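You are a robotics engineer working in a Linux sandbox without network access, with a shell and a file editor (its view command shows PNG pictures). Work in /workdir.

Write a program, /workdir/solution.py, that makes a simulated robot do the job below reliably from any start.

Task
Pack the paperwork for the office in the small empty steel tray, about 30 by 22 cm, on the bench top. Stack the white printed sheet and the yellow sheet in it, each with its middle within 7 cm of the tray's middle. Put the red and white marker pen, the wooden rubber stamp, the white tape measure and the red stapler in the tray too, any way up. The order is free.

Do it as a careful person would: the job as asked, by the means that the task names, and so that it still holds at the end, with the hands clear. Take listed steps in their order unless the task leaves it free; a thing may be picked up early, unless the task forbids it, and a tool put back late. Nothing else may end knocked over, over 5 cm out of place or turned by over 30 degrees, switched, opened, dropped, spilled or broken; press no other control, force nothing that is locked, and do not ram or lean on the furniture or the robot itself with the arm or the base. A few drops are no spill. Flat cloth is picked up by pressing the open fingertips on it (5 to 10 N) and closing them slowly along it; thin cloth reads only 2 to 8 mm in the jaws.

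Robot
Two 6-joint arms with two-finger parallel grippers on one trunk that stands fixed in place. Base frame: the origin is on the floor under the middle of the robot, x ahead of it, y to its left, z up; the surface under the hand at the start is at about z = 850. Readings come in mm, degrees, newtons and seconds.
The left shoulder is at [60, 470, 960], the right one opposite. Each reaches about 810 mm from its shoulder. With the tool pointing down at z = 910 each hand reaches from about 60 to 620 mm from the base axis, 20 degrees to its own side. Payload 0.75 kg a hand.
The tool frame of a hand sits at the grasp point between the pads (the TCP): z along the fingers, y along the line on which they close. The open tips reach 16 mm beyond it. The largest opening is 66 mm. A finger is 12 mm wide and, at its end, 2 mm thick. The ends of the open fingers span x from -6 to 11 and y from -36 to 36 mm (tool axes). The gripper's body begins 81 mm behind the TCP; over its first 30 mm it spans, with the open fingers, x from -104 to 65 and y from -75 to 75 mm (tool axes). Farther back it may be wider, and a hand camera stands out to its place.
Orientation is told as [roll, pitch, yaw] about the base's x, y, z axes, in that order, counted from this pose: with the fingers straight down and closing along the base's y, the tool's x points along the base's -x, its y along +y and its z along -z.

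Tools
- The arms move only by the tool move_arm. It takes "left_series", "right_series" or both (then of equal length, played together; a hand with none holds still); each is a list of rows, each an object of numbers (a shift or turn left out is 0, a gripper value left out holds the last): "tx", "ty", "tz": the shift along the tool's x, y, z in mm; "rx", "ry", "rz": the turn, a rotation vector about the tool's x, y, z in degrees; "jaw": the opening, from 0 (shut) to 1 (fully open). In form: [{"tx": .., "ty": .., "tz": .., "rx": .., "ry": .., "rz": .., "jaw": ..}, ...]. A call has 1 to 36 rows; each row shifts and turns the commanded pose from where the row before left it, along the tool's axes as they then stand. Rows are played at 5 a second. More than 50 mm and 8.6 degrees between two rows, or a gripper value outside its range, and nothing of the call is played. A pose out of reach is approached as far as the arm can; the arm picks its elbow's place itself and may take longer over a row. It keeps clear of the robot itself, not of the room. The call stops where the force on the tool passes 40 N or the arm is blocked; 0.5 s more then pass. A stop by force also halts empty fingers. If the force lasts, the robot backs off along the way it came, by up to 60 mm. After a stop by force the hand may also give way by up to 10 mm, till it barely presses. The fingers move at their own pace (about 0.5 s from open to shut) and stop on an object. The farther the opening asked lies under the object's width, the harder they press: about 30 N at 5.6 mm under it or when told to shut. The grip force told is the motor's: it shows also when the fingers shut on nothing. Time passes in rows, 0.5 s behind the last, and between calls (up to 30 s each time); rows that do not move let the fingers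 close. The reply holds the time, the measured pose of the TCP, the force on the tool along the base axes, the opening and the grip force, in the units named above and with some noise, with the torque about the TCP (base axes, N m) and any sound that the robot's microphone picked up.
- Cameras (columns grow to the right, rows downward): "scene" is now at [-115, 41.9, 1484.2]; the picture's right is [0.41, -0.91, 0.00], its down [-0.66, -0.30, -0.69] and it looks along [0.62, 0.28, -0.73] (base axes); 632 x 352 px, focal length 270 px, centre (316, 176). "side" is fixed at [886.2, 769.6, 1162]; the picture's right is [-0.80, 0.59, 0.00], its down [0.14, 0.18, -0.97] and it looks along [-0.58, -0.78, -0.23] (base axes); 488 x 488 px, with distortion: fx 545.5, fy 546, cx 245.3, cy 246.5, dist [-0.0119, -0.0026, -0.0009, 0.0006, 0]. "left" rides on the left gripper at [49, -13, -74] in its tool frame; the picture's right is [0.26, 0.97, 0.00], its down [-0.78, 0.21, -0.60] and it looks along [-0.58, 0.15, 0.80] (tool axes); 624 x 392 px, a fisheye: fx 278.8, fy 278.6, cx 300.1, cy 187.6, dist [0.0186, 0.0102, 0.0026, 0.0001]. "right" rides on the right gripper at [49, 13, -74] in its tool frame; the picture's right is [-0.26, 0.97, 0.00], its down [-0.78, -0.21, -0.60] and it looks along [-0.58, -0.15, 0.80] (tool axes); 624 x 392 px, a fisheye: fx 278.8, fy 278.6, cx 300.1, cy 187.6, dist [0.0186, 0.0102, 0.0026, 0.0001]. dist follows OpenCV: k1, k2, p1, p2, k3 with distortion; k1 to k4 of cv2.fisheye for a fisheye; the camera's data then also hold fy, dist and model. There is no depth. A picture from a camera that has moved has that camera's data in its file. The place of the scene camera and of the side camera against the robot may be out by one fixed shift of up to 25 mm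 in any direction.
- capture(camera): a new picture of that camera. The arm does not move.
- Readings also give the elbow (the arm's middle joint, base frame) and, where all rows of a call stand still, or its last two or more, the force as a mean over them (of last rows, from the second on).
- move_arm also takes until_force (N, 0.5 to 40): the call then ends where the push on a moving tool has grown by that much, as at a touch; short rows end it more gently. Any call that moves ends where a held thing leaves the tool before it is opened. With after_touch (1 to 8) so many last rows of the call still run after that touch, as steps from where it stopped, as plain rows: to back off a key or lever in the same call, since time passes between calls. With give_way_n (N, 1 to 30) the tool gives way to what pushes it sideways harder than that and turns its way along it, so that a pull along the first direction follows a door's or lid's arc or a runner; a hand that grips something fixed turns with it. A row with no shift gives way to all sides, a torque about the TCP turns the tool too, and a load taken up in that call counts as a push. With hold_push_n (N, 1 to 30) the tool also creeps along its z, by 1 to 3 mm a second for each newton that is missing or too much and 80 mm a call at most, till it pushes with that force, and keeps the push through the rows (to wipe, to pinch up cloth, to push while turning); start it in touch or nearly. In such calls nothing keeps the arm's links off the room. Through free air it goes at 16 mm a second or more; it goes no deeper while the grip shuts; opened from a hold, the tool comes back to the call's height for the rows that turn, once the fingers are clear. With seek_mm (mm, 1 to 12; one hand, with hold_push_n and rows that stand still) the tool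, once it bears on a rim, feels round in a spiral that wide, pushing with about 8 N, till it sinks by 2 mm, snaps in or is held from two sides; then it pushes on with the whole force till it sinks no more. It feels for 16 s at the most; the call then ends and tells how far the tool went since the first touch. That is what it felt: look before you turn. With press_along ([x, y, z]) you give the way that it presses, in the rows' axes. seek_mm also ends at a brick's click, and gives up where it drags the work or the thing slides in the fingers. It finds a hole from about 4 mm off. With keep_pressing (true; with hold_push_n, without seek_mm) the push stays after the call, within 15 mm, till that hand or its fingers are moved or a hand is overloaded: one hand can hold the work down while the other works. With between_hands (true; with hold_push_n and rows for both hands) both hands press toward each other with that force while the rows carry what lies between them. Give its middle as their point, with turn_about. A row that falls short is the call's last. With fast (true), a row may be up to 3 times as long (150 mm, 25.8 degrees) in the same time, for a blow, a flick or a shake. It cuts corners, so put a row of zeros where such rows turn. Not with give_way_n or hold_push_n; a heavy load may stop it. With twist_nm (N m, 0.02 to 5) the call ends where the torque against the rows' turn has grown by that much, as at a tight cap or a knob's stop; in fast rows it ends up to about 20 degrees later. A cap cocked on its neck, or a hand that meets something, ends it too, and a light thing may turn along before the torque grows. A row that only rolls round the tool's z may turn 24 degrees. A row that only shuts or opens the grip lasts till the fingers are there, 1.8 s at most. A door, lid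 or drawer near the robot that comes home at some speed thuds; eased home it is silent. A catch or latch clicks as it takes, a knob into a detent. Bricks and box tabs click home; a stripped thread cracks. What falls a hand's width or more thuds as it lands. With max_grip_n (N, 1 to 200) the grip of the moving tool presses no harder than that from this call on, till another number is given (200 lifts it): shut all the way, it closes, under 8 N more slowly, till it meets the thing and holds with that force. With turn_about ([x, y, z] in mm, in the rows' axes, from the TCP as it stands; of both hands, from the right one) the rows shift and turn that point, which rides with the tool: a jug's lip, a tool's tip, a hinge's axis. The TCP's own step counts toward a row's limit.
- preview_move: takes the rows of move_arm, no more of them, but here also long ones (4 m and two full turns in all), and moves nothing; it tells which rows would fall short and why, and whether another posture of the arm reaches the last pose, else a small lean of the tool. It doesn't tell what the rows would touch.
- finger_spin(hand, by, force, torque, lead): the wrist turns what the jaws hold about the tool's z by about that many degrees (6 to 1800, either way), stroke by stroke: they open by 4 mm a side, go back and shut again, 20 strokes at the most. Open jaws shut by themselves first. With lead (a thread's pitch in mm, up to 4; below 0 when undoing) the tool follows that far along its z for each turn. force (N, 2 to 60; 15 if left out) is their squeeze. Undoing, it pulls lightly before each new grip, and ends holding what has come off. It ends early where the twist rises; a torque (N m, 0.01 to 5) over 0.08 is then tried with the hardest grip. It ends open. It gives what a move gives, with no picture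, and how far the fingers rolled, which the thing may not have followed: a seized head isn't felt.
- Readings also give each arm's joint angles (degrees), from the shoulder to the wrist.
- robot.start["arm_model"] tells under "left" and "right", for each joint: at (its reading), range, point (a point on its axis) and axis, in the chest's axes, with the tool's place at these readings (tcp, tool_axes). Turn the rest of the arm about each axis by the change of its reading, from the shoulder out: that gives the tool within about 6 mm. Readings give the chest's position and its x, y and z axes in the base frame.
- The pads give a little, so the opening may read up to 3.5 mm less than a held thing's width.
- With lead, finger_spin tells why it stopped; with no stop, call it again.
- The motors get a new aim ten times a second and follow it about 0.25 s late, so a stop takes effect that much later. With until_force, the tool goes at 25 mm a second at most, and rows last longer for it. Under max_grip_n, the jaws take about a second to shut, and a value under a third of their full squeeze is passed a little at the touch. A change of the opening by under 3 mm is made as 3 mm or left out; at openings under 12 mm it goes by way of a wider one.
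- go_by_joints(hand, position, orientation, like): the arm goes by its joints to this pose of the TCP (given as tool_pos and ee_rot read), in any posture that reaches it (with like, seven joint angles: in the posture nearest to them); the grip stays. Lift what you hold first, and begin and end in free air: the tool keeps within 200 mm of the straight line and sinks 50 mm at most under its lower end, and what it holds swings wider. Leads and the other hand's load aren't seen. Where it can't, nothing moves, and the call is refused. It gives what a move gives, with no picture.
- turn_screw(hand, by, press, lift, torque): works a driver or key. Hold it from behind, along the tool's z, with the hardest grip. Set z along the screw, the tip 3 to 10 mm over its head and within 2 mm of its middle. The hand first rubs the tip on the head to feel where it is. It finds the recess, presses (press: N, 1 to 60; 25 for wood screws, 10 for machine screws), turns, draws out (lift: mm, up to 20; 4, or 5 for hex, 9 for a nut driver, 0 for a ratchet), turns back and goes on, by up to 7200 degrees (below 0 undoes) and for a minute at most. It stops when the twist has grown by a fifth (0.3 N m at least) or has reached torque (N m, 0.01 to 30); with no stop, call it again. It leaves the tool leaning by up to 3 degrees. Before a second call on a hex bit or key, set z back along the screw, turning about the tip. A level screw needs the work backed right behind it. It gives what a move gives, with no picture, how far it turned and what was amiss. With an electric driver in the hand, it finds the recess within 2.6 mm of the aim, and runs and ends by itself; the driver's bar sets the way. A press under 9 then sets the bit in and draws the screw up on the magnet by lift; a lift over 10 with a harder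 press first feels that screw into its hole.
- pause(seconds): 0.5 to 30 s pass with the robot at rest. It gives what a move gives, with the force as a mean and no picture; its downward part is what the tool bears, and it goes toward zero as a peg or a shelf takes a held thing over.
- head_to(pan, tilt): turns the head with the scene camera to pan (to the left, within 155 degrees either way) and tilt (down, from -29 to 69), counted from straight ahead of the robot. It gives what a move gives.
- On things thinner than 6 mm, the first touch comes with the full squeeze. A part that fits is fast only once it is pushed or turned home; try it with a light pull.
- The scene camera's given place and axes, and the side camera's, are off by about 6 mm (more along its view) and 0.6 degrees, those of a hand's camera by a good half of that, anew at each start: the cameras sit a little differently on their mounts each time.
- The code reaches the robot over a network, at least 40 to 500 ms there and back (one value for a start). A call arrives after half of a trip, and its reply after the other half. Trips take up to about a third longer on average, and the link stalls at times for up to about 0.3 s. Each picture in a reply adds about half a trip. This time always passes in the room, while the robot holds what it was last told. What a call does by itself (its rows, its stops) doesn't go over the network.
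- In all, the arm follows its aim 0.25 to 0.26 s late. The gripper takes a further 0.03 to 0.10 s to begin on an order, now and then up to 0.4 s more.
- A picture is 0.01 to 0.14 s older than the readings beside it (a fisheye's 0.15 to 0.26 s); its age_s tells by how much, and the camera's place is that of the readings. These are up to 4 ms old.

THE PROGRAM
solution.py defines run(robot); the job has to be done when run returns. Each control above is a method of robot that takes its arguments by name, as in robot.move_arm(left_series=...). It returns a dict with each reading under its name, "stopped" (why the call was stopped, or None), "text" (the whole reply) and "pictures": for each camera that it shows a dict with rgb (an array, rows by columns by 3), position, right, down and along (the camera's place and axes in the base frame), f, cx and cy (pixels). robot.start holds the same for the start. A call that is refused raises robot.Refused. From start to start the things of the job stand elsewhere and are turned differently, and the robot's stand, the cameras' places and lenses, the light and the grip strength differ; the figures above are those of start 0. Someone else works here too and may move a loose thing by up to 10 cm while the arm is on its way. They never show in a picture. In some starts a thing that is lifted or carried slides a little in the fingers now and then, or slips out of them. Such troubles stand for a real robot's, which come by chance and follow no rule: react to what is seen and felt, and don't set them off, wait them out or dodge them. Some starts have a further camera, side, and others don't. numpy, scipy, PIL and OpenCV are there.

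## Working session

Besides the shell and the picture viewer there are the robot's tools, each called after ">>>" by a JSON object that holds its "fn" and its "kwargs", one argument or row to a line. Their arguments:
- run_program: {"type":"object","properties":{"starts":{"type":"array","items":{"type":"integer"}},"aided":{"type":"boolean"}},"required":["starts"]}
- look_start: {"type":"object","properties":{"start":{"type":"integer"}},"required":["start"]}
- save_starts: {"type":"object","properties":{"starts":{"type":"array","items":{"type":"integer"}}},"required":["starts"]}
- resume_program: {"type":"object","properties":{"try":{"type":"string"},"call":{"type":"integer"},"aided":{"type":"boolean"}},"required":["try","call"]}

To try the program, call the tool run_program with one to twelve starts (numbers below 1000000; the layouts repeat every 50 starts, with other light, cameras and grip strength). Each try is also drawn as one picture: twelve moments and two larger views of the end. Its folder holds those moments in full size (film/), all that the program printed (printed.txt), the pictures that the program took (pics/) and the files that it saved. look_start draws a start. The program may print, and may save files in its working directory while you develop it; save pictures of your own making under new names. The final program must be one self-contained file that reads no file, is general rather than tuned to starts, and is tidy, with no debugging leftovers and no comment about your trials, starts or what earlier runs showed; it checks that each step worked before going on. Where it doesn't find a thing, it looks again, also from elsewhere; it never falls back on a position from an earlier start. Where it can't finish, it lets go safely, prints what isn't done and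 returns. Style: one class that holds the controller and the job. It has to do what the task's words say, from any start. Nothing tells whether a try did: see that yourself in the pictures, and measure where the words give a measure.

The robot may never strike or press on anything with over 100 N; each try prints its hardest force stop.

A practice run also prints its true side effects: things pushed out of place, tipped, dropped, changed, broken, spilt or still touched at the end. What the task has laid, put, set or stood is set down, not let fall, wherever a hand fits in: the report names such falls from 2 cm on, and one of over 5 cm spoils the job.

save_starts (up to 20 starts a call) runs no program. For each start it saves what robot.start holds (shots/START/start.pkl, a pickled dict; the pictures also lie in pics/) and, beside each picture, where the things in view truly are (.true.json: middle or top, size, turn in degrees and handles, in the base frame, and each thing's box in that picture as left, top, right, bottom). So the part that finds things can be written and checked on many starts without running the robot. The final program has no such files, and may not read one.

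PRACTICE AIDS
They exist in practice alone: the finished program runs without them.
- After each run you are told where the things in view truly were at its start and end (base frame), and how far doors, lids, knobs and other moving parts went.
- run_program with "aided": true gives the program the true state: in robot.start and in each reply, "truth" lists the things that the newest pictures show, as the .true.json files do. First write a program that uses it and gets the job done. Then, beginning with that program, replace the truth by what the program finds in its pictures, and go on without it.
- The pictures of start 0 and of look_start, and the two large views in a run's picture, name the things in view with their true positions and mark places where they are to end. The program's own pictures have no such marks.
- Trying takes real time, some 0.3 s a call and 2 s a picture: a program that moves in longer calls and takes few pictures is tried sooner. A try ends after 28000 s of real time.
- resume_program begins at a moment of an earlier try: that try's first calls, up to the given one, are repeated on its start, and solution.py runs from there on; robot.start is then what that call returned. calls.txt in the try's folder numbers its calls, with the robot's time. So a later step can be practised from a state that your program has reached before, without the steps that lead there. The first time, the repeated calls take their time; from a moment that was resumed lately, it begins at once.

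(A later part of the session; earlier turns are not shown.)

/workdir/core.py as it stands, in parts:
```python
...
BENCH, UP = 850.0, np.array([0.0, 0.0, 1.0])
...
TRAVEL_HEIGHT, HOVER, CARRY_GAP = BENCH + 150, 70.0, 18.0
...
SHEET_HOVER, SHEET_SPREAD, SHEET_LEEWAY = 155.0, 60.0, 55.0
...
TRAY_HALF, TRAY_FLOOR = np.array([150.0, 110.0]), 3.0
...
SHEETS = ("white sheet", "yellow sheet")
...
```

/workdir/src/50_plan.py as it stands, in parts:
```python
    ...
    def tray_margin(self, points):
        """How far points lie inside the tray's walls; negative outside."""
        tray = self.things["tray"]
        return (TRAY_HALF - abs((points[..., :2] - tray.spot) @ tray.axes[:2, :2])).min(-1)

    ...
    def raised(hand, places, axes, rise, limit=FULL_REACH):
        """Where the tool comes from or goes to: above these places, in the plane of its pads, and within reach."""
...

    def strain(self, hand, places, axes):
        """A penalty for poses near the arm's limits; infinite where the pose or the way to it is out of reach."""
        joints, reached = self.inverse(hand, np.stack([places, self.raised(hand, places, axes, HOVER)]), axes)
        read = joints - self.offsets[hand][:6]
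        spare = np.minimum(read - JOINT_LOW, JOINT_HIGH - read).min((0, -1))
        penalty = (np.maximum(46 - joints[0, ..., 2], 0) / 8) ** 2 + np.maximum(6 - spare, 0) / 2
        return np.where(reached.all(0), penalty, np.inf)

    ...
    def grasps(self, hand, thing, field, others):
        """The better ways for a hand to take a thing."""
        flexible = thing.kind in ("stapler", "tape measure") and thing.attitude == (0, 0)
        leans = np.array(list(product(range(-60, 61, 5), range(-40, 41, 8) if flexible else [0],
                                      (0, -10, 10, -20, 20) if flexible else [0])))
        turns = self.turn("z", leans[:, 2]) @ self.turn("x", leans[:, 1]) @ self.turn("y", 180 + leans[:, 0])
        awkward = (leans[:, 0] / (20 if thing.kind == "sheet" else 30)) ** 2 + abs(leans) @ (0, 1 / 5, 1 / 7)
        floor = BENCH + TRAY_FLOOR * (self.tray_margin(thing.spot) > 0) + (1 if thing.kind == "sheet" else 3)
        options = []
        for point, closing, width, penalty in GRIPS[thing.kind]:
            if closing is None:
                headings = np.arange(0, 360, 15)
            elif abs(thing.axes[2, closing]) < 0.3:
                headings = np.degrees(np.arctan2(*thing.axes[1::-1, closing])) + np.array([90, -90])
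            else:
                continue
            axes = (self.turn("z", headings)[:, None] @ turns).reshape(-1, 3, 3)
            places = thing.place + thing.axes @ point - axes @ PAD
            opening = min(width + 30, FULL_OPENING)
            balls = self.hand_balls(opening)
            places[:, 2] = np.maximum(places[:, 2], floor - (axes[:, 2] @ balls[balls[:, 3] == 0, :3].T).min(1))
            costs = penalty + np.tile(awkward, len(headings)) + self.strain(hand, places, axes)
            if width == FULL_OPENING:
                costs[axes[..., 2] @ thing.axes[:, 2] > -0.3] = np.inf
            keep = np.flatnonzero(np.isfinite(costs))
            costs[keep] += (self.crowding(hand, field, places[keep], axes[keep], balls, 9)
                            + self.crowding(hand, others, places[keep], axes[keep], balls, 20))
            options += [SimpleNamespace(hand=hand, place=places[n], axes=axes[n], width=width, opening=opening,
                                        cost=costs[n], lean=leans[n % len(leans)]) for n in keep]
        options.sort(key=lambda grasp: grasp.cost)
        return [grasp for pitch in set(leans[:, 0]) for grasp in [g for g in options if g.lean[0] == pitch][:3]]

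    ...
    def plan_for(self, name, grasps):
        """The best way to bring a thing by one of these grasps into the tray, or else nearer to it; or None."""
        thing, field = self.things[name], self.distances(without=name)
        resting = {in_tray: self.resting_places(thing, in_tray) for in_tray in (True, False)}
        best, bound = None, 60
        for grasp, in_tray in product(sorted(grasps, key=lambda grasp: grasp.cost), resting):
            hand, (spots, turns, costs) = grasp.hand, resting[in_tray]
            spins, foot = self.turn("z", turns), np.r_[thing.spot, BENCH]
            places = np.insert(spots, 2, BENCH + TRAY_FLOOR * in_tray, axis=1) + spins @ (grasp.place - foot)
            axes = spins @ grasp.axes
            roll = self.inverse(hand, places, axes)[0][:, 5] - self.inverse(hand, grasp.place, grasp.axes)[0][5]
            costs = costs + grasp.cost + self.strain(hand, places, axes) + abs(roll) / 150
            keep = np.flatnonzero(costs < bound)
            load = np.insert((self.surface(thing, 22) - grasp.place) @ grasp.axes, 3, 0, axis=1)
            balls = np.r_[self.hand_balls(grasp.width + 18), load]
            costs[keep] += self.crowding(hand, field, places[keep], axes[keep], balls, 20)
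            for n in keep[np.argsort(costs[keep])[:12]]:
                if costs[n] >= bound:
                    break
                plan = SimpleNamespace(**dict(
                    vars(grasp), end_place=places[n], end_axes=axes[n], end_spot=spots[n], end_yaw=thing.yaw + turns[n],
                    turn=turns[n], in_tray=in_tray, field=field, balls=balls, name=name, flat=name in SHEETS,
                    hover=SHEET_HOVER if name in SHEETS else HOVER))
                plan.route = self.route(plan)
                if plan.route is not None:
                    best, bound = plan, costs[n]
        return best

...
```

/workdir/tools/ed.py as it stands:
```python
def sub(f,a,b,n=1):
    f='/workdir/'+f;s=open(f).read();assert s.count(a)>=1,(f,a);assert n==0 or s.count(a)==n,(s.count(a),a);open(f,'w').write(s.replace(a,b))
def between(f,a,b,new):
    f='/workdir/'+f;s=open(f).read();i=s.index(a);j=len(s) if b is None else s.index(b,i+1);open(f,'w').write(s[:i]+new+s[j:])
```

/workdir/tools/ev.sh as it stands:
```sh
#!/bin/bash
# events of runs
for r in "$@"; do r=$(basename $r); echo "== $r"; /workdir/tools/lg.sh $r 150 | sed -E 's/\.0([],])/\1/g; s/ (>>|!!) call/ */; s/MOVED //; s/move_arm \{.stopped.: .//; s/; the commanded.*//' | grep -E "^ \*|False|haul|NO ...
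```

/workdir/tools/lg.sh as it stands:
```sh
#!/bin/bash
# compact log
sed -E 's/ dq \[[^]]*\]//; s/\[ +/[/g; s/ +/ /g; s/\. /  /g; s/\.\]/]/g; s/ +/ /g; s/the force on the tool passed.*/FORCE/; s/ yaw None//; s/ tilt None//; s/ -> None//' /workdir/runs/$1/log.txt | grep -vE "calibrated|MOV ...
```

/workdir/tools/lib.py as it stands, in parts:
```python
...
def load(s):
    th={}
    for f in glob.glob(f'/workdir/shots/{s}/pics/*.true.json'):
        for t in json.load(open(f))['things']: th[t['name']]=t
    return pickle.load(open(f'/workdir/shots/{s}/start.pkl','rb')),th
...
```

>>> {"fn": "run_program", "kwargs": {
  "starts": [26,27,28,29,30,31],
  "aided": true
}}

```text
start 26: the program ran to its end; ended at 382 s after 191 calls; force stops 0; side effects: none; picture: runs/025_start26/film.png
truly, at the start (base frame, mm): cube test sheet middle [360.0, -90.0, 850.0], its own corners [[443.0, 8.0, 850.0], [295.0, 21.0, 850.0], [277.0, -188.0, 850.0], [425.0, -201.0, 850.0]], 100% lying open; sample tray middle [390.0, 150.0, 872.0], turned 0.0 degrees; delivery note middle [360.0, 390.0, 850.0], its own corners [[421.0, 503.0, 850.0], [274.0, 485.0, 850.0], [299.0, 277.0, 850.0], [446.0, 295.0, 850.0]], 100% lying open; marker pen middle [550.0, -316.0, 859.0], turned -141.0 degrees; rubber stamp middle [385.0, -279.0, 889.0], turned 31.0 degrees; stapler middle [636.0, -49.0, 866.0], turned -137.0 degrees; tape measure middle [522.0, 332.0, 883.0], turned 90.0 degrees; stapler arm middle [635.0, -50.0, 891.0], turned to -0.0 degrees (shut 0.0, open 9.0); rebound hammer plunger middle [650.0, 267.0, 875.0], slid to -0.0 (shut 0.0, open 60.0); mould oil pot middle [680.0, 130.0, 872.0], turned -90.0 degrees
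truly, at the end (base frame, mm): cube test sheet middle [435.0, 154.0, 856.0], its own corners [[329.0, 221.0, 854.0], [345.0, 73.0, 854.0], [534.0, 82.0, 866.0], [534.0, 230.0, 861.0]], 98% lying open; sample tray middle [390.0, 150.0, 872.0], turned 0.0 degrees; delivery note middle [396.0, 156.0, 859.0], its own corners [[494.0, 98.0, 861.0], [463.0, 243.0, 855.0], [303.0, 220.0, 873.0], [316.0, 73.0, 862.0]], 84% lying open; marker pen middle [304.0, 137.0, 863.0], turned -90.0 degrees; rubber stamp middle [438.0, 92.0, 897.0], turned 53.0 degrees; stapler middle [383.0, 172.0, 874.0], turned -107.0 degrees; tape measure middle [460.0, 190.0, 888.0], turned 74.0 degrees; probe thermometer middle [290.0, -670.0, 860.0], turned -90.0 degrees; cover meter middle [400.0, -731.0, 893.0], turned -90.0 degrees; mould of fresh concrete middle [590.0, -550.0, 906.0], turned -90.0 degrees; mould of fresh concrete middle [590.0, -720.0, 906.0], turned -90.0 degrees; rebound hammer middle [650.0, 420.0, 877.0], turned -90.0 degrees; duster middle [365.0, 815.0, 863.0], its own corners [[427.0, 887.0, 852.0], [437.0, 812.0, 856.0], [282.0, 773.0, 851.0], [316.0, 868.0, 851.0]], 36% lying open; stapler arm middle [380.0, 171.0, 899.0], turned to -0.0 degrees (shut 0.0, open 9.0); bench scale tare button middle [694.0, -410.0, 914.0], slid to -0.0 (shut 0.0, open 2.0); concrete cube middle [350.0, -900.0, 900.0], turned -90.0 degrees
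truly, parts that move: stapler arm turns from 0 (shut) to 9 (open) degrees: -0 at the start, -0 to -0 on the way, -0 at the end; rebound hammer plunger slides from 0 (shut) to 60 (open) mm: -0 at the start, -0 to -0 on the way, -0 at the end; bench scale tare button slides from 0 (shut) to 2 (open) mm: -0 at the start, -0 to -0 on the way, -0 at the end; ultrasonic pulse tester sliding probe slides from 0 (shut) to 46 (open) mm: 0 at the start, 0 to 0 on the way, 0 at the end; ultrasonic pulse tester power switch turns from 0 (shut) to 60 (open) degrees: 0 at the start, 0 to 0 on the way, 0 at the end; ultrasonic pulse tester pulse button slides from 0 (shut) to 4 (open) mm: -0 at the start, -0 to -0 on the way, -0 at the end; cube height gauge jaw slides from 0 (shut) to 80 (open) mm: 0.3 at the start, 0.3 to 0.3 on the way, 0.3 at the end; tag printer lid turns from 0 (shut) to 85 (open) degrees: -0 at the start, -0 to -0 on the way, -0 at the end
Everything is in the tray.

start 27: the program ran to its end; ended at 449 s after 215 calls; force stops 2, the hardest at 40 N; side effects: none; picture: runs/025_start27/film.png
truly, at the start (base frame, mm): cube test sheet middle [410.0, -140.0, 850.0], its own corners [[493.0, -42.0, 850.0], [345.0, -29.0, 850.0], [327.0, -238.0, 850.0], [475.0, -251.0, 850.0]], 100% lying open; sample tray middle [440.0, 100.0, 872.0], turned 0.0 degrees; delivery note middle [410.0, 340.0, 850.0], its own corners [[471.0, 453.0, 850.0], [324.0, 435.0, 850.0], [349.0, 227.0, 850.0], [496.0, 245.0, 850.0]], 100% lying open; marker pen middle [502.0, -331.0, 859.0], turned -145.0 degrees; rubber stamp middle [381.0, -413.0, 889.0], turned -61.0 degrees; stapler middle [646.0, -159.0, 866.0], turned -157.0 degrees; tape measure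 middle [608.0, 270.0, 883.0], turned -111.0 degrees; stapler arm middle [645.0, -160.0, 891.0], turned to -0.0 degrees (shut 0.0, open 9.0); rebound hammer plunger middle [700.0, 217.0, 875.0], slid to -0.0 (shut 0.0, open 60.0); mould oil pot middle [730.0, 80.0, 872.0], turned -90.0 degrees
truly, at the end (base frame, mm): cube test sheet middle [445.0, 87.0, 855.0], its own corners [[351.0, 172.0, 854.0], [337.0, 24.0, 854.0], [533.0, -2.0, 854.0], [558.0, 145.0, 854.0]], 99% lying open; sample tray middle [440.0, 100.0, 872.0], turned 0.0 degrees; delivery note middle [453.0, 104.0, 857.0], its own corners [[558.0, 33.0, 854.0], [550.0, 181.0, 855.0], [352.0, 177.0, 855.0], [352.0, 29.0, 855.0]], 98% lying open; marker pen middle [352.0, 92.0, 862.0], turned -106.0 degrees; rubber stamp middle [471.0, 62.0, 902.0], turned -23.0 degrees; stapler middle [408.0, 94.0, 872.0], turned -109.0 degrees; tape measure middle [511.0, 128.0, 888.0], turned -136.0 degrees; probe thermometer middle [340.0, -720.0, 860.0], turned -90.0 degrees; duster middle [415.0, 765.0, 863.0], its own corners [[477.0, 837.0, 852.0], [487.0, 762.0, 856.0], [332.0, 723.0, 851.0], [366.0, 818.0, 851.0]], 36% lying open; mould of fresh concrete middle [640.0, -600.0, 906.0], turned -90.0 degrees; cover meter middle [450.0, -781.0, 893.0], turned -90.0 degrees; rebound hammer middle [700.0, 370.0, 877.0], turned -90.0 degrees; mould of fresh concrete middle [640.0, -770.0, 906.0], turned -90.0 degrees; bench scale tare button middle [744.0, -460.0, 914.0], slid to -0.0 (shut 0.0, open 2.0)
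truly, parts that move: stapler arm turns from 0 (shut) to 9 (open) degrees: -0 at the start, -0 to -0 on the way, -0 at the end; rebound hammer plunger slides from 0 (shut) to 60 (open) mm: -0 at the start, -0 to -0 on the way, -0 at the end; bench scale tare button slides from 0 (shut) to 2 (open) mm: -0 at the start, -0 to -0 on the way, -0 at the end; ultrasonic pulse tester sliding probe slides from 0 (shut) to 46 (open) mm: 0 at the start, 0 to 0 on the way, 0 at the end; reference stone chest basalt drawer slides from 0 (shut) to 270 (open) mm: 0 at the start, 0 to 0 on the way, 0 at the end; ultrasonic pulse tester power switch turns from 0 (shut) to 60 (open) degrees: 0 at the start, 0 to 0 on the way, 0 at the end; ultrasonic pulse tester pulse button slides from 0 (shut) to 4 (open) mm: -0 at the start, -0 to -0 on the way, -0 at the end; cube height gauge jaw slides from 0 (shut) to 80 (open) mm: 0.3 at the start, 0.3 to 0.3 on the way, 0.3 at the end
Everything is in the tray.

start 28: the program ran to its end; ended at 372 s after 186 calls; force stops 1, the hardest at 40 N; side effects: none; picture: runs/025_start28/film.png
truly, at the start (base frame, mm): cube test sheet middle [360.0, -140.0, 850.0], its own corners [[443.0, -42.0, 850.0], [295.0, -29.0, 850.0], [277.0, -238.0, 850.0], [425.0, -251.0, 850.0]], 100% lying open; sample tray middle [390.0, 100.0, 872.0], turned 0.0 degrees; delivery note middle [360.0, 340.0, 850.0], its own corners [[421.0, 453.0, 850.0], [274.0, 435.0, 850.0], [299.0, 227.0, 850.0], [446.0, 245.0, 850.0]], 100% lying open; marker pen middle [494.0, -397.0, 859.0], turned 4.0 degrees; rubber stamp middle [254.0, -359.0, 889.0], turned -178.0 degrees; stapler middle [579.0, -94.0, 866.0], turned 43.0 degrees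; tape measure middle [589.0, 76.0, 883.0], turned -84.0 degrees; rebound hammer plunger middle [650.0, 218.0, 875.0], slid to -0.0 (shut 0.0, open 60.0); stapler arm middle [580.0, -93.0, 891.0], turned to -0.0 degrees (shut 0.0, open 9.0); mould oil pot middle [680.0, 80.0, 872.0], turned -90.0 degrees; rebound hammer middle [650.0, 370.0, 877.0], turned -90.0 degrees
truly, at the end (base frame, mm): cube test sheet middle [424.0, 95.0, 855.0], its own corners [[516.0, 7.0, 856.0], [537.0, 153.0, 854.0], [330.0, 183.0, 854.0], [312.0, 36.0, 854.0]], 100% lying open; sample tray middle [390.0, 100.0, 872.0], turned 0.0 degrees; delivery note middle [408.0, 101.0, 856.0], its own corners [[522.0, 44.0, 856.0], [498.0, 190.0, 857.0], [296.0, 159.0, 855.0], [317.0, 13.0, 854.0]], 100% lying open; marker pen middle [314.0, 82.0, 863.0], turned 63.0 degrees; rubber stamp middle [463.0, 56.0, 894.0], turned -154.0 degrees; stapler middle [373.0, 73.0, 872.0], turned 47.0 degrees; tape measure middle [458.0, 146.0, 888.0], turned -60.0 degrees; probe thermometer middle [290.0, -720.0, 860.0], turned -90.0 degrees; mould of fresh concrete middle [590.0, -600.0, 906.0], turned -90.0 degrees; duster middle [365.0, 765.0, 863.0], its own corners [[426.0, 837.0, 852.0], [437.0, 762.0, 856.0], [282.0, 723.0, 851.0], [316.0, 818.0, 851.0]], 36% lying open; cover meter middle [400.0, -781.0, 893.0], turned -90.0 degrees; bench scale tare button middle [694.0, -460.0, 914.0], slid to -0.0 (shut 0.0, open 2.0); rebound hammer middle [650.0, 370.0, 877.0], turned -90.0 degrees; mould of fresh concrete middle [590.0, -770.0, 906.0], turned -90.0 degrees
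truly, parts that move: rebound hammer plunger slides from 0 (shut) to 60 (open) mm: -0 at the start, -0 to -0 on the way, -0 at the end; stapler arm turns from 0 (shut) to 9 (open) degrees: -0 at the start, -0 to -0 on the way, -0 at the end; bench scale tare button slides from 0 (shut) to 2 (open) mm: -0 at the start, -0 to -0 on the way, -0 at the end; ultrasonic pulse tester sliding probe slides from 0 (shut) to 46 (open) mm: 0 at the start, 0 to 0 on the way, 0 at the end; ultrasonic pulse tester power switch turns from 0 (shut) to 60 (open) degrees: 0 at the start, 0 to 0 on the way, 0 at the end; ultrasonic pulse tester pulse button slides from 0 (shut) to 4 (open) mm: -0 at the start, -0 to -0 on the way, -0 at the end; cube height gauge jaw slides from 0 (shut) to 80 (open) mm: 0.3 at the start, 0.3 to 0.3 on the way, 0.3 at the end; tag printer lid turns from 0 (shut) to 85 (open) degrees: -0 at the start, -0 to -0 on the way, -0 at the end
Everything is in the tray.

start 29: the program ran to its end; ended at 369 s after 186 calls; force stops 2, the hardest at 40 N; side effects: none; picture: runs/025_start29/film.png
truly, at the start (base frame, mm): cube test sheet middle [360.0, -140.0, 850.0], its own corners [[443.0, -42.0, 850.0], [295.0, -29.0, 850.0], [277.0, -238.0, 850.0], [425.0, -251.0, 850.0]], 100% lying open; sample tray middle [390.0, 100.0, 872.0], turned 0.0 degrees; delivery note middle [360.0, 340.0, 850.0], its own corners [[421.0, 453.0, 850.0], [274.0, 435.0, 850.0], [299.0, 227.0, 850.0], [446.0, 245.0, 850.0]], 100% lying open; marker pen middle [555.0, -371.0, 859.0], turned 168.0 degrees; rubber stamp middle [379.0, -363.0, 889.0], turned -39.0 degrees; stapler middle [541.0, -134.0, 866.0], turned 30.0 degrees; tape measure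 middle [539.0, 298.0, 883.0], turned -47.0 degrees; stapler arm middle [542.0, -133.0, 891.0], turned to -0.0 degrees (shut 0.0, open 9.0); rebound hammer plunger middle [650.0, 217.0, 875.0], slid to -0.0 (shut 0.0, open 60.0); mould oil pot middle [680.0, 80.0, 872.0], turned -90.0 degrees; rebound hammer middle [650.0, 370.0, 877.0], turned -90.0 degrees
truly, at the end (base frame, mm): cube test sheet middle [379.0, 101.0, 855.0], its own corners [[281.0, 181.0, 854.0], [270.0, 34.0, 854.0], [480.0, 23.0, 858.0], [485.0, 171.0, 854.0]], 100% lying open; sample tray middle [390.0, 100.0, 872.0], turned 0.0 degrees; delivery note middle [389.0, 107.0, 856.0], its own corners [[493.0, 32.0, 858.0], [492.0, 180.0, 855.0], [289.0, 184.0, 856.0], [283.0, 36.0, 854.0]], 100% lying open; marker pen middle [325.0, 65.0, 865.0], turned -136.0 degrees; rubber stamp middle [304.0, 128.0, 894.0], turned 29.0 degrees; stapler middle [374.0, 73.0, 872.0], turned 44.0 degrees; tape measure middle [455.0, 139.0, 888.0], turned -67.0 degrees; probe thermometer middle [290.0, -720.0, 860.0], turned -90.0 degrees; mould of fresh concrete middle [590.0, -600.0, 906.0], turned -90.0 degrees; duster middle [365.0, 765.0, 863.0], its own corners [[427.0, 837.0, 852.0], [437.0, 762.0, 856.0], [282.0, 723.0, 851.0], [316.0, 818.0, 851.0]], 36% lying open; cover meter middle [400.0, -781.0, 893.0], turned -90.0 degrees; bench scale tare button middle [694.0, -460.0, 914.0], slid to -0.0 (shut 0.0, open 2.0); rebound hammer middle [650.0, 370.0, 877.0], turned -90.0 degrees; mould of fresh concrete middle [590.0, -770.0, 906.0], turned -90.0 degrees
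truly, parts that move: stapler arm turns from 0 (shut) to 9 (open) degrees: -0 at the start, -0 to -0 on the way, -0 at the end; rebound hammer plunger slides from 0 (shut) to 60 (open) mm: -0 at the start, -0 to -0 on the way, -0 at the end; bench scale tare button slides from 0 (shut) to 2 (open) mm: -0 at the start, -0 to -0 on the way, -0 at the end; ultrasonic pulse tester sliding probe slides from 0 (shut) to 46 (open) mm: 0 at the start, 0 to 0 on the way, 0 at the end; ultrasonic pulse tester power switch turns from 0 (shut) to 60 (open) degrees: 0 at the start, 0 to 0 on the way, 0 at the end; ultrasonic pulse tester pulse button slides from 0 (shut) to 4 (open) mm: -0 at the start, -0 to -0 on the way, -0 at the end; cube height gauge jaw slides from 0 (shut) to 80 (open) mm: 0.3 at the start, 0.3 to 0.3 on the way, 0.3 at the end; tag printer lid turns from 0 (shut) to 85 (open) degrees: -0 at the start, -0 to -0 on the way, -0 at the end
Everything is in the tray.

start 30: the program ran to its end; ended at 471 s after 210 calls; force stops 5, the hardest at 40 N; side effects: none; picture: runs/025_start30/film.png
truly, at the start (base frame, mm): cube test sheet middle [410.0, -90.0, 850.0], its own corners [[493.0, 8.0, 850.0], [345.0, 21.0, 850.0], [327.0, -188.0, 850.0], [475.0, -201.0, 850.0]], 100% lying open; sample tray middle [440.0, 150.0, 872.0], turned 0.0 degrees; delivery note middle [410.0, 390.0, 850.0], its own corners [[471.0, 503.0, 850.0], [324.0, 485.0, 850.0], [349.0, 277.0, 850.0], [496.0, 295.0, 850.0]], 100% lying open; marker pen middle [616.0, -259.0, 859.0], turned -95.0 degrees; rubber stamp middle [336.0, -343.0, 889.0], turned -113.0 degrees; stapler middle [659.0, -45.0, 866.0], turned 168.0 degrees; tape measure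 middle [753.0, 235.0, 883.0], turned -139.0 degrees; stapler arm middle [658.0, -45.0, 891.0], turned to -0.0 degrees (shut 0.0, open 9.0); rebound hammer plunger middle [700.0, 267.0, 875.0], slid to -0.0 (shut 0.0, open 60.0); mould oil pot middle [730.0, 130.0, 872.0], turned -90.0 degrees
truly, at the end (base frame, mm): cube test sheet middle [475.0, 157.0, 855.0], its own corners [[584.0, 90.0, 855.0], [574.0, 237.0, 854.0], [366.0, 225.0, 854.0], [375.0, 77.0, 854.0]], 100% lying open; sample tray middle [440.0, 150.0, 872.0], turned 0.0 degrees; delivery note middle [454.0, 148.0, 857.0], its own corners [[572.0, 99.0, 862.0], [537.0, 243.0, 855.0], [340.0, 200.0, 854.0], [367.0, 55.0, 854.0]], 100% lying open; marker pen middle [356.0, 144.0, 862.0], turned -100.0 degrees; rubber stamp middle [329.0, 137.0, 893.0], turned -97.0 degrees; stapler middle [459.0, 113.0, 872.0], turned -174.0 degrees; tape measure middle [519.0, 179.0, 888.0], turned -103.0 degrees; probe thermometer middle [340.0, -670.0, 860.0], turned -90.0 degrees; cover meter middle [450.0, -731.0, 893.0], turned -90.0 degrees; mould of fresh concrete middle [640.0, -550.0, 906.0], turned -90.0 degrees; duster middle [415.0, 815.0, 863.0], its own corners [[477.0, 887.0, 852.0], [487.0, 812.0, 856.0], [332.0, 773.0, 851.0], [366.0, 868.0, 851.0]], 36% lying open; mould of fresh concrete middle [640.0, -720.0, 906.0], turned -90.0 degrees; rebound hammer middle [699.0, 420.0, 877.0], turned -90.0 degrees; bench scale tare button middle [744.0, -410.0, 914.0], slid to -0.0 (shut 0.0, open 2.0); concrete cube middle [400.0, -900.0, 900.0], turned -90.0 degrees
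truly, parts that move: stapler arm turns from 0 (shut) to 9 (open) degrees: -0 at the start, -0 to -0 on the way, -0 at the end; rebound hammer plunger slides from 0 (shut) to 60 (open) mm: -0 at the start, -0 to -0 on the way, -0 at the end; bench scale tare button slides from 0 (shut) to 2 (open) mm: -0 at the start, -0 to -0 on the way, -0 at the end; ultrasonic pulse tester sliding probe slides from 0 (shut) to 46 (open) mm: 0 at the start, 0 to 0 on the way, 0 at the end; ultrasonic pulse tester power switch turns from 0 (shut) to 60 (open) degrees: 0 at the start, 0 to 0 on the way, 0 at the end; ultrasonic pulse tester pulse button slides from 0 (shut) to 4 (open) mm: -0 at the start, -0 to -0 on the way, -0 at the end; cube height gauge jaw slides from 0 (shut) to 80 (open) mm: 0.3 at the start, 0.3 to 0.3 on the way, 0.3 at the end; tag printer print button slides from 0 (shut) to 4 (open) mm: -0 at the start, -0 to -0 on the way, -0 at the end
Everything is in the tray.

start 31: the program ran to its end; ended at 369 s after 190 calls; force stops 2, the hardest at 40 N; side effects: none; picture: runs/025_start31/film.png
truly, at the start (base frame, mm): cube test sheet middle [360.0, -40.0, 850.0], its own corners [[443.0, 58.0, 850.0], [295.0, 71.0, 850.0], [277.0, -138.0, 850.0], [425.0, -151.0, 850.0]], 100% lying open; sample tray middle [390.0, 200.0, 872.0], turned 0.0 degrees; delivery note middle [360.0, 440.0, 850.0], its own corners [[421.0, 553.0, 850.0], [274.0, 535.0, 850.0], [299.0, 327.0, 850.0], [446.0, 345.0, 850.0]], 100% lying open; marker pen middle [487.0, -302.0, 859.0], turned 64.0 degrees; rubber stamp middle [273.0, -249.0, 889.0], turned 173.0 degrees; stapler middle [544.0, -187.0, 866.0], turned 170.0 degrees; tape measure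 middle [535.0, 360.0, 883.0], turned 174.0 degrees; rebound hammer plunger middle [650.0, 317.0, 875.0], slid to -0.0 (shut 0.0, open 60.0); stapler arm middle [543.0, -187.0, 891.0], turned to -0.0 degrees (shut 0.0, open 9.0); mould oil pot middle [680.0, 180.0, 872.0], turned -90.0 degrees; rebound hammer middle [650.0, 470.0, 877.0], turned -90.0 degrees
truly, at the end (base frame, mm): cube test sheet middle [390.0, 198.0, 855.0], its own corners [[309.0, 290.0, 854.0], [280.0, 145.0, 854.0], [469.0, 105.0, 854.0], [501.0, 250.0, 854.0]], 96% lying open; sample tray middle [390.0, 200.0, 872.0], turned 0.0 degrees; delivery note middle [390.0, 202.0, 857.0], its own corners [[487.0, 136.0, 854.0], [472.0, 284.0, 854.0], [293.0, 268.0, 854.0], [308.0, 121.0, 855.0]], 88% lying open; marker pen middle [274.0, 192.0, 862.0], turned 90.0 degrees; rubber stamp middle [422.0, 142.0, 896.0], turned -172.0 degrees; stapler middle [363.0, 200.0, 876.0], turned -108.0 degrees; tape measure middle [463.0, 226.0, 888.0], turned 150.0 degrees; probe thermometer middle [290.0, -620.0, 860.0], turned -90.0 degrees; cover meter middle [400.0, -681.0, 893.0], turned -90.0 degrees; mould of fresh concrete middle [590.0, -500.0, 906.0], turned -90.0 degrees; mould of fresh concrete middle [590.0, -670.0, 906.0], turned -90.0 degrees; rebound hammer middle [650.0, 470.0, 877.0], turned -90.0 degrees; stapler arm middle [358.0, 199.0, 900.0], turned to -0.0 degrees (shut 0.0, open 9.0); concrete cube middle [350.0, -850.0, 900.0], turned -90.0 degrees; rebound hammer plunger middle [650.0, 317.0, 875.0], slid to -0.0 (shut 0.0, open 60.0); duster middle [365.0, 865.0, 863.0], its own corners [[427.0, 937.0, 852.0], [438.0, 862.0, 856.0], [282.0, 823.0, 851.0], [316.0, 918.0, 851.0]],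 36% lying open
truly, parts that move: rebound hammer plunger slides from 0 (shut) to 60 (open) mm: -0 at the start, -0 to -0 on the way, -0 at the end; stapler arm turns from 0 (shut) to 9 (open) degrees: -0 at the start, -0 to -0 on the way, -0 at the end; bench scale tare button slides from 0 (shut) to 2 (open) mm: -0 at the start, -0 to -0 on the way, -0 at the end; ultrasonic pulse tester sliding probe slides from 0 (shut) to 46 (open) mm: 0 at the start, 0 to 0 on the way, 0 at the end; ultrasonic pulse tester power switch turns from 0 (shut) to 60 (open) degrees: 0 at the start, 0 to 0 on the way, 0 at the end; ultrasonic pulse tester pulse button slides from 0 (shut) to 4 (open) mm: -0 at the start, -0 to -0 on the way, -0 at the end; cube height gauge jaw slides from 0 (shut) to 80 (open) mm: 0.3 at the start, 0.3 to 0.3 on the way, 0.3 at the end; tag printer print button slides from 0 (shut) to 4 (open) mm: -0 at the start, -0 to -0 on the way, -0 at the end
Everything is in the tray.
```

```bash
cd /workdir; N=14 tools/ev.sh runs/025_*
```

```text
== 025_start26
[84 167s v31] spot white sheet True [405 165] yaw 88 att 0 score 0.00 | truth d [-9 16] z 857.0 open 0.91 top 876.0
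[104 220s v34] spot yellow sheet True [442 140] yaw 105 att 0 score 0.00 | truth d [44 -10] z 870.0 open 0.87 top 916.0
[153 308s v45] check tray False [392 154] yaw 0 att 0 score 0.30 | truth d [2 4] z 872.0 yaw 0.0 tilt 0 shift [1.5 1.5] [2 2]
[180 353s v51] confirm stamp False [436 95] yaw 52 att 0 score 0.46 | truth d [-2 3] z 897.0 yaw 53.0 tilt 8 shift [3 -1.5] [28 6]
[189 374s v54] spot stamp True [438 96] yaw 55 att 0 score 0.67 | truth d [0 4] z 897.0 yaw 53.0 tilt 8
== 025_start27
[67 134s v29] down False right at [409.3 -147.7 1013.2] err [0 0 0] [0 0 0] F [6.6, 4.5, 6.8] w 35.9 0.1
[67 134s v29] held False right at [409.3 -147.7 1013.2] err [0 0 0] [0 0 0] F [6.6, 4.5, 6.8] w 35.9 0.1
[77 153s v32] spot white sheet True [410 -140] yaw 85 att 0 score 0.88 | truth d [0 0] z 850.0 open 1.0 top 851.0
[98 203s v35] spot white sheet True [450 82] yaw 174 att 0 score 0.00 | truth d [12 0] z 862.0 open 0.92 top 882.0
[121 255s v38] spot yellow sheet True [462 98] yaw 6 att 0 score 0.00 | truth d [9 -6] z 875.0 open 0.93 top 908.0
[158 325s v46] confirm marker False [360 90] yaw 256 att 0 score 0.43 | truth d [0 2] z 862.0 yaw -103.0 tilt 58 shift [-10.5 4.5] [-12 6]
 * 159 stopped in row 4 (right hand): FORCE
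[166 345s v49] spot marker True [361 87] yaw 257 att 0 score 0.58 | truth d [1 -1] z 862.0 yaw -103.0 tilt 58
[205 421s v57] confirm stamp False [473 64] yaw 154 att 0 score 0.49 | truth d [2 2] z 902.0 yaw -23.0 tilt 6 shift [4.5 7.5] [20 26]
 * 206 stopped in row 5 (right hand): FORCE
[213 441s v60] spot stamp True [471 61] yaw 156 att 0 score 0.65 | truth d [0 -1] z 902.0 yaw -23.0 tilt 6
== 025_start28
[83 168s v31] spot white sheet True [392 93] yaw 12 att 0 score 0.00 | truth d [-3 -1] z 860.0 open 0.99 top 869.0
 * 84 stopped in row 4 (right hand): FORCE
 * 93 stopped in row 3 (left hand): the held thing left the tool
[107 226s v34] spot yellow sheet True [426 102] yaw 9 att 0 score 0.00 | truth d [18 1] z 871.0 open 0.96 top 895.0
[153 310s v44] off centre 30 False
 * 157 marker pen [320, 87, 863] -> [315, 82, 863] yaw 60.0 -> 63.0 tilt 0
== 025_start29
[75 151s v30] check tray False [392 100] yaw 1 att 0 score 0.29 | truth d [2 0] z 872.0 yaw 0.0 tilt 0 shift [1.5 0 ] [-38 -2]
[84 168s v32] spot white sheet True [387 120] yaw 172 att 0 score 0.00 | truth d [8 26] z 871.0 open 0.93 top 897.0
 * 85 stopped in row 3 (right hand): FORCE
[106 220s v35] spot yellow sheet True [411 100] yaw 9 att 0 score 0.00 | truth d [10 -1] z 869.0 open 0.98 top 881.0
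 * 185 stopped in row 4 (right hand): FORCE
== 025_start30
[85 195s v31] spot white sheet True [434 155] yaw 180 att 0 score 0.00 | truth d [-24 -4] z 859.0 open 0.97 top 885.0
[105 242s v34] spot yellow sheet True [470 148] yaw 7 att 0 score 0.00 | truth d [14 -4] z 867.0 open 0.95 top 895.0
[109 253s v35] confirm tape measure False [756 232] yaw 225 att 0 score 0.34 | truth d [3 -4] z 883.0 yaw -139.0 tilt 1 shift [0 1.5] [-62 32]
[115 268s v38] spot tape measure True [755 230] yaw 219 att 0 score 0.54 | truth d [2 -5] z 883.0 yaw -139.0 tilt 1
[119 287s v39] confirm tape measure False [755 230] yaw 225 att 0 score 0.35 | truth d [2 -5] z 883.0 yaw -139.0 tilt 1 shift [0 0] [-58 36]
 * 125 stopped in row 6 (left hand): FORCE
 * 126 stopped in row 7 (left hand): FORCE
[128 305s v40] hauled left at [724.2 221 910.8] err [0.4 4.6 2.3] [0.4 -0.3 -0.2] F [25.7, -12.5, -5.5] w 31.5 20.1
[137 322s v42] confirm tape measure False [525 184] yaw 263 att 0 score 0.21 | truth d [6 5] z 888.0 yaw -103.0 tilt 0 shift [13.5 9 ] [16 10]
[143 336s v45] spot tape measure True [521 176] yaw 255 att 0 score 0.71 | truth d [2 -3] z 888.0 yaw -103.0 tilt 0
 * 172 stopped in row 5 (right hand): FORCE
 * 173 stopped in row 4 (right hand): FORCE
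 * 175 stopped in row 4 (right hand): FORCE
[175 405s v51] hauled right at [625.6 -45.4 885.2] err [0 0 0] [0 0 0] F [-21.8, -24.6, 1] w 31.2 20.2
== 025_start31
[84 166s v31] spot white sheet True [386 210] yaw 4 att 0 score 0.00 | truth d [-3 13] z 856.0 open 0.91 top 872.0
[104 207s v34] spot yellow sheet True [390 200] yaw 17 att 0 score 0.00 | truth d [1 1] z 866.0 open 0.89 top 883.0
 * 142 stopped in row 4 (right hand): FORCE
 * 155 marker pen [305, 185, 864] -> [274, 192, 862] yaw 90.0 -> 90.0 tilt 145
[180 341s v50] confirm stamp False [420 151] yaw 16 att 0 score 0.43 | truth d [-2 9] z 896.0 yaw -172.0 tilt 6 shift [4.5 -3 ] [24 10]
 * 181 stopped in row 4 (right hand): FORCE
[188 360s v53] spot stamp True [417 152] yaw 190 att 0 score 0.75 | truth d [-5 10] z 896.0 yaw -172.0 tilt 6
```

```bash
cd /workdir && tools/lg.sh 025_start27 200 | sed -n 8,26p; python3 - <<'E'
import pickle,numpy as np
np.set_printoptions(precision=1,suppress=True,linewidth=200)
d=pickle.load(open('/workdir/runs/025_start27/data.pkl','rb'))
print(d['offsets']['right'][:6])
for m in d['moves']:
    if 62<m[0]<70 or 77<m[0]<86: print(m[0],m[1],m[2],m[3],m[5],m[7])
E
```

```text
[63 97s v28] tint sheet 0.91 0.0
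[63 97s v28] tint sheet 0.87 0.61
[63 97s v28] PLAN white sheet right [30 0 0] 2.27 True [425 91] 271 2s
[67 134s v29] confirm white sheet True [410 -142] yaw 84 att 0 score 0.86 | truth d [0 -2] z 850.0 open 1.0 top 851.0 shift [0 0] [0 0]
[67 134s v29] down False right at [409.3 -147.7 1013.2] err [0 0 0] [0 0 0] F [6.6, 4.5, 6.8] w 35.9 0.1
[67 134s v29] held False right at [409.3 -147.7 1013.2] err [0 0 0] [0 0 0] F [6.6, 4.5, 6.8] w 35.9 0.1
[77 153s v32] spot white sheet True [410 -140] yaw 85 att 0 score 0.88 | truth d [0 0] z 850.0 open 1.0 top 851.0
[77 153s v32] PLAN white sheet right [30 0 0] 2.25 True [425 91] 451 3s
[81 161s v33] confirm white sheet True [410 -140] yaw 84 att 0 score 0.89 | truth d [0 0] z 850.0 open 1.0 top 851.0 shift [0 0] [0 0]
[83 166s v33] down True right at [405.8 -140.5 867 ] err [0.4 -1 0.6] [-0.1 -0.3 -0.2] F [-0.5, -2.2, 3.5] w 35.9 0.0
[86 172s v33] held True right at [407.6 -140.2 868.6] err [2.3 -0.4 2.6] [-0.1 -0.4 -0.4] F [-1.4, -2.9, -7.1] w 1.5 32.6
[87 175s v33] lifted True right at [406.1 -140.6 1019.9] err [0 0 0] [0 0 0] F [-0.7, 0.3, -9.4] w 1.5 32.9
[92 191s v34] down True right at [425 85.5 870.5] err [0.4 -0.9 1.1] [-0.1 0.1 -0.1] F [4.5, 5.3, 7.3] w 1.5 33.1
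[98 203s v35] tint print 0.88 0.0
[98 203s v35] spot white sheet True [450 82] yaw 174 att 0 score 0.00 | truth d [12 0] z 862.0 open 0.92 top 882.0
[98 203s v35] PLAN yellow sheet left [0 0 0] 0.0 True [441 99] 267 2s
[105 218s v36] confirm yellow sheet True [413 339] yaw 96 att 0 score 0.88 | truth d [3 -1] z 850.0 open 1.0 top 851.0 shift [0 0] [0 0]
[107 223s v36] down True left at [416 338 868] err [0.5 -1.2 1 ] [0 0.1 0.3] F [2.8, -0.7, 6.2] w 35.9 0.0
[110 229s v36] held True left at [416.5 338.6 868.4] err [1.2 -0.8 1.7] [-0 0 -0.3] F [-0.7, 0.4, -8.2] w 1.5 32.8
[-0.6  0.2 -0.3  0.9  1.   3.3]
64 right 18 [ 35.6  45.   33.5  21.9 122.8  45.6] [ 35.7  44.9  32.8  22.  123.1  46.2] True
66 right 1 [ 35.6  45.   33.5  21.9 122.8  45.6] [ 35.6  45.6  33.3  21.7 123.   45.5] True
68 right 3 [ 35.6  45.   33.5  21.9 122.8  45.6] [ 35.6  45.6  33.5  21.7 122.9  45.5] True
69 right 1 [ 35.6  45.   33.5  21.9 122.8  45.6] [ 35.6  45.6  33.5  21.7 122.9  45.5] True
78 right 7 [  54.8   11.4   87.4  -28.8   65.9 -116.1] [  54.8   13.8   87.3  -28.5   66.2 -116.1] True
80 right 1 [  54.8   11.4   87.4  -28.8   65.9 -116.1] [  54.8   13.6   87.6  -28.6   65.8 -115.9] True
82 right 11 [  54.8   20.6  100.2  -36.5   47.5 -101.7] [  54.8   20.9  100.   -36.    47.5 -102.4] True
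83 right 6 [ 54.7  23.1 101.8 -38.8  44.6 -97.9] [ 54.8  23.3 101.8 -38.8  44.7 -98.1] True
84 right 3 [ 54.6  24.4 102.7 -38.7  45.1 -98.2] [ 54.8  23.4 101.9 -39.1  44.7 -98.1] True
85 right 10 [ 54.6  24.4 102.7 -38.7  45.1 -98.2] [ 54.8  23.4 101.9 -39.2  45.  -98.3] True
```

```bash
cd /workdir && ls -la tools | head -60; cat tools/off.py | cut -c1-220; ls runs/*/data.pkl | wc -l; nproc
```

```text
total 120
drwxr-xr-x  2 agent agent 4096 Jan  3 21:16 .
drwxr-xr-x 10 agent agent 4096 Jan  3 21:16 ..
-rw-r--r--  1 agent agent 3965 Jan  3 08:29 ba.py
-rw-r--r--  1 agent agent 2904 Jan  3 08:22 base.py
-rwxr-xr-x  1 agent agent  355 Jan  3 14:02 build.sh
-rw-r--r--  1 agent agent 4336 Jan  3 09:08 cache.py
-rw-r--r--  1 agent agent  954 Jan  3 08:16 calib.py
-rw-r--r--  1 agent agent 5628 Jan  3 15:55 devtail.py
-rw-r--r--  1 agent agent  757 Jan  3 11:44 dry.py
-rw-r--r--  1 agent agent  313 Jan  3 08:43 ed.py
-rwxr-xr-x  1 agent agent  362 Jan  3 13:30 ev.sh
-rw-r--r--  1 agent agent  901 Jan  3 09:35 evalfind.py
-rw-r--r--  1 agent agent 1190 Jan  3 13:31 fault.py
-rw-r--r--  1 agent agent   34 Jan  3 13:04 job.py
-rwxr-xr-x  1 agent agent  290 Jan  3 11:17 lg.sh
-rw-r--r--  1 agent agent 2143 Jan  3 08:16 lib.py
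-rw-r--r--  1 agent agent 1024 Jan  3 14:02 lint.py
-rw-r--r--  1 agent agent  329 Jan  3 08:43 mkcache.py
-rw-r--r--  1 agent agent  808 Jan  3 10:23 mkres.py
-rw-r--r--  1 agent agent  520 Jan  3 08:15 mont.py
-rw-r--r--  1 agent agent 4323 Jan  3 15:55 off.py
-rwxr-xr-x  1 agent agent  158 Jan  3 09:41 par.sh
-rw-r--r--  1 agent agent  364 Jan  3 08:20 pm.py
-rw-r--r--  1 agent agent  532 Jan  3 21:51 res.py
-rw-r--r--  1 agent agent  531 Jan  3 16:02 reslog.py
-rw-r--r--  1 agent agent  726 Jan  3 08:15 truth.py
-rw-r--r--  1 agent agent  659 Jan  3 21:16 vw.py
"""offline: a Packer fed with saved views"""
import sys,pickle,os,importlib,time
sys.path.insert(0,'/workdir');sys.path.insert(0,'/workdir/tools')
os.system('cd /workdir; cat src/[0-8]*.py > core.tmp$$; mv core.tmp$$ core.py')
from lib import *
import core
from core import *
def off(run):
    d=pickle.load(open(f'/workdir/runs/{run}/data.pkl','rb'))
    if 'views' not in d:
        import glob
        d['views']=sum([pickle.load(open(f,'rb')) for f in sorted(glob.glob(f'/workdir/runs/{run}/views*.pkl'))],[])
    P=Packer.__new__(Packer);P.offsets=d['offsets'];P.mount=d['mount'];P.note=lambda *a:None;P.data=d
    V=[SimpleNamespace(**v) for v in d['views']]
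    for v in V: v.clear=P.clear_pixels(v,v.reply.get(v.camera+'_width'))
    return P,V
SETS=['006_start0','005_start1','005_start2']+[f'006_start{i}' for i in range(3,14)]
def virt(P,v,c,half=60,n=300,up=(0,0,1)):
    """pinhole crop aimed at c; returns image and projector"""
    c=np.array(c,float);z=c-v.place;D=np.linalg.norm(z);z/=D
    up=np.array(up,float)
    if abs(z@up)>0.98: up=np.array([1,0,0.])
    x=np.cross(z,up);x/=np.linalg.norm(x);y=np.cross(z,x)
    g=(np.arange(n)+.5-n/2)*2*half/n
    pts=c+g[None,:,None]*x+g[:,None,None]*y
    im=cv2.remap(v.rgb,P.project(v,pts),None,cv2.INTER_CUBIC)
    def pr(p):
        q=np.asarray(p,float)-v.place;s=D/(q@z)
        return np.stack([q@x*s,q@y*s],-1)*n/2/half+n/2-.5
    return im,pr
def poly(im,uv,col=(0,255,0),hull=True):
    p=np.round(np.asarray(uv)*16).astype(np.int32)
    cv2.polylines(im,[cv2.convexHull(p) if hull else p],True,col,1,cv2.LINE_AA,4)
def plane(P,v,o,a,b,ra,rb,s=3,step=10):
    A=np.arange(ra[0],ra[1],1/s);B=np.arange(rb[1],rb[0],-1/s)
    pts=np.asarray(o,float)+A[None,:,None]*np.asarray(a,float)+B[:,None,None]*np.asarray(b,float)
    im=cv2.remap(v.rgb,P.project(v,pts),None,cv2.INTER_CUBIC);im=(255*(im/255.)**0.65).astype(np.uint8);g=im.copy()
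    for t in range(ra[0],ra[1],step):
        x=int((t-ra[0])*s);cv2.line(g,(x,0),(x,9999),(0,255,255) if t else (255,255,0),1)
    for t in range(rb[0],rb[1],step):
        y=int((rb[1]-t)*s);cv2.line(g,(0,y),(9999,y),(0,255,255) if t else (255,255,0),1)
    im=cv2.addWeighted(im,.7,g,.3,0)
    for t in range(ra[0],ra[1],2*step): cv2.putText(im,str(t),(int((t-ra[0])*s)-8,10),0,.38,(0,0,255),1)
    for t in range(rb[0],rb[1],2*step): cv2.putText(im,str(t),(0,int((rb[1]-t)*s)+3),0,.38,(0,0,255),1)
    return im
NM={'tray':'sample tray','sheet':'cube test sheet','stapler':'stapler','tape measure':'tape measure','stamp':'rubber stamp','marker':'marker pen'}
def show(P,v,t,n=260):
    im,pr=virt(P,v,np.r_[t.spot,850+t.level/2],t.radius*1.25+15,n)
    for c,p in P.shape(t.kind): poly(im,pr(t.place+p@t.axes.T))
    cv2.putText(im,f'{v.index} {t.score:.2f}',(3,14),0,0.5,(0,255,255),1)
    return im
def mapim(P,sc=.7):
    c=cv2.applyColorMap(np.uint8(P.ground*255/160),cv2.COLORMAP_TURBO)[:,:,::-1].copy();c[0]=c[:,0]=255
    for t in P.things.values(): poly(c,((P.surface(t)[:,:2]-MAP_ORIGIN)/CELL)[:,::-1],(255,255,255))
    return cv2.resize(c[::-1,::-1],None,fx=sc,fy=sc,interpolation=cv2.INTER_AREA)
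def world(s):
    P=Packer.__new__(Packer);P.things,P.front,P.ground,P.offsets=pickle.load(open(f'/tmp/w_{s}.pkl','rb'));P.note=lambda *a:None;P.ground[P.tray_margin(P.grid(850))>-20]=0;return P
def runworld(r):
    P,V=off(r);w=P.data['world'];P.things,P.front,P.ground=dict(w['things']),w['front'],w['ground'];return P,V
import re,glob
def legs(r,P):
    """transfers of a run: name, things before, view indices"""
    out=[]
    for l in open(f'/workdir/runs/{r}/log.txt'):
        m=re.match(r'\[(\d+) \d+s v(\d+)\] (.*)',l)
        if not m: continue
        n,v,t=int(m[1]),int(m[2]),m[3]
        if t.startswith('PLAN'):
            k=re.match(r'PLAN (.*) (left|right) \[ *(-?\d+)',t)
            out.append(SimpleNamespace(name=k[1],hand=k[2],pitch=int(k[3]),things=[h for c,h in P.data['history'] if c==n][0],hover=None,grasp=None,over=None,after=None))
        elif t.startswith('confirm'):
            if out[-1].hover is None: out[-1].hover=v
            else: out[-1].after=v
        elif t.startswith('held True'): out[-1].grasp=v+1
        elif t.startswith('carried True'): out[-1].over=v+1
    return out
JOBS=[f'010_start{i}' for i in (1,4,5,9)]+[f'012_start{i}' for i in (0,7,13,14,15)]
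43
2
```

```bash
cd /workdir && python3 - <<'E'
import sys; sys.path.insert(0,'tools')
from ed import *
f='src/50_plan.py'
sub(f,'def strain(self, hand, places, axes):','def strain(self, hand, places, axes, hover):')
sub(f,'self.raised(hand, places, axes, HOVER)]), axes)','self.raised(hand, places, axes, hover)]), axes)')
sub(f,'''        awkward = (leans[:, 0] / (20 if thing.kind == "sheet" else 30)) ** 2 + abs(leans) @ (0, 1 / 5, 1 / 7)
        floor = BENCH + TRAY_FLOOR * (self.tray_margin(thing.spot) > 0) + (1 if thing.kind == "sheet" else 3)
''','''        flat = thing.kind == "sheet"
        hover = SHEET_HOVER if flat else HOVER
        awkward = (leans[:, 0] / (20 if flat else 30)) ** 2 + abs(leans) @ (0, 1 / 5, 1 / 7)
        floor = BENCH + TRAY_FLOOR * (self.tray_margin(thing.spot) > 0) + (1 if flat else 3)
''')
sub(f,'self.strain(hand, places, axes)\n','self.strain(hand, places, axes, hover)\n')
sub(f,'''                                        cost=costs[n], lean=leans[n % len(leans)]) for n in keep]''','''                                        flat=flat, hover=hover, cost=costs[n], lean=leans[n % len(leans)])
                        for n in keep]''')
sub(f,'self.strain(hand, places, axes) + abs(roll)','self.strain(hand, places, axes, grasp.hover) + abs(roll)')
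sub(f,'''name=name, flat=name in SHEETS,
                    hover=SHEET_HOVER if name in SHEETS else HOVER))''','''name=name))''')
E
cat tools/dry.py; ls -d runs/*/data.pkl | sed 's/runs.//; s/.data.pkl//' | tr '\n' ' '
```

```text
import sys; sys.path.insert(0,'tools')
from off import *
cv2.setNumThreads(1)
for s in range(int(sys.argv[1]),int(sys.argv[2]),2):
    P=world(s);o=f'{s:2d}';t0=time.time()
    for n in [dict(m='marker',s='stapler',t='tape measure',p='stamp',w='sheet',y='sheet2')[c] for c in sys.argv[3]]:
        o+=f' |{n[:4]}'
        for leg in range(3):
            p=P.plan(n)
            if p is None: o+=' NONE';break
            t=P.things[n];P.things[n]=P.lay(t.kind,t.attitude,p.end_spot,t.yaw+p.turn)
            o+=f' {p.hand[0].upper()}{",".join(str(x) for x in np.trim_zeros(p.lean,"b"))} c{p.cost:.0f}/{p.total:.0f}'
            if p.in_tray: break
    print(o,f'{time.time()-t0:.0f}s',flush=True)
    cv2.imwrite(f'/tmp/dry{s:02d}.png',mapim(P)[:,:,::-1])
003_start11 003_start5 003_start7 004_start7 005_start1 005_start2 006_start0 006_start10 006_start11 006_start12 006_start13 006_start3 006_start4 006_start5 006_start6 006_start7 006_start8 006_start9 009_start5 011_start9 013_start6 014_start11 014_start12 014_start16 014_start17 014_start18 014_start19 017_start0 018_start16 019_start16 020_start16 021_start16 022_start19 023_start16 023_start18 023_start19 024_start16 025_start26 025_start27 025_start28 025_start29 025_start30 025_start31 
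```

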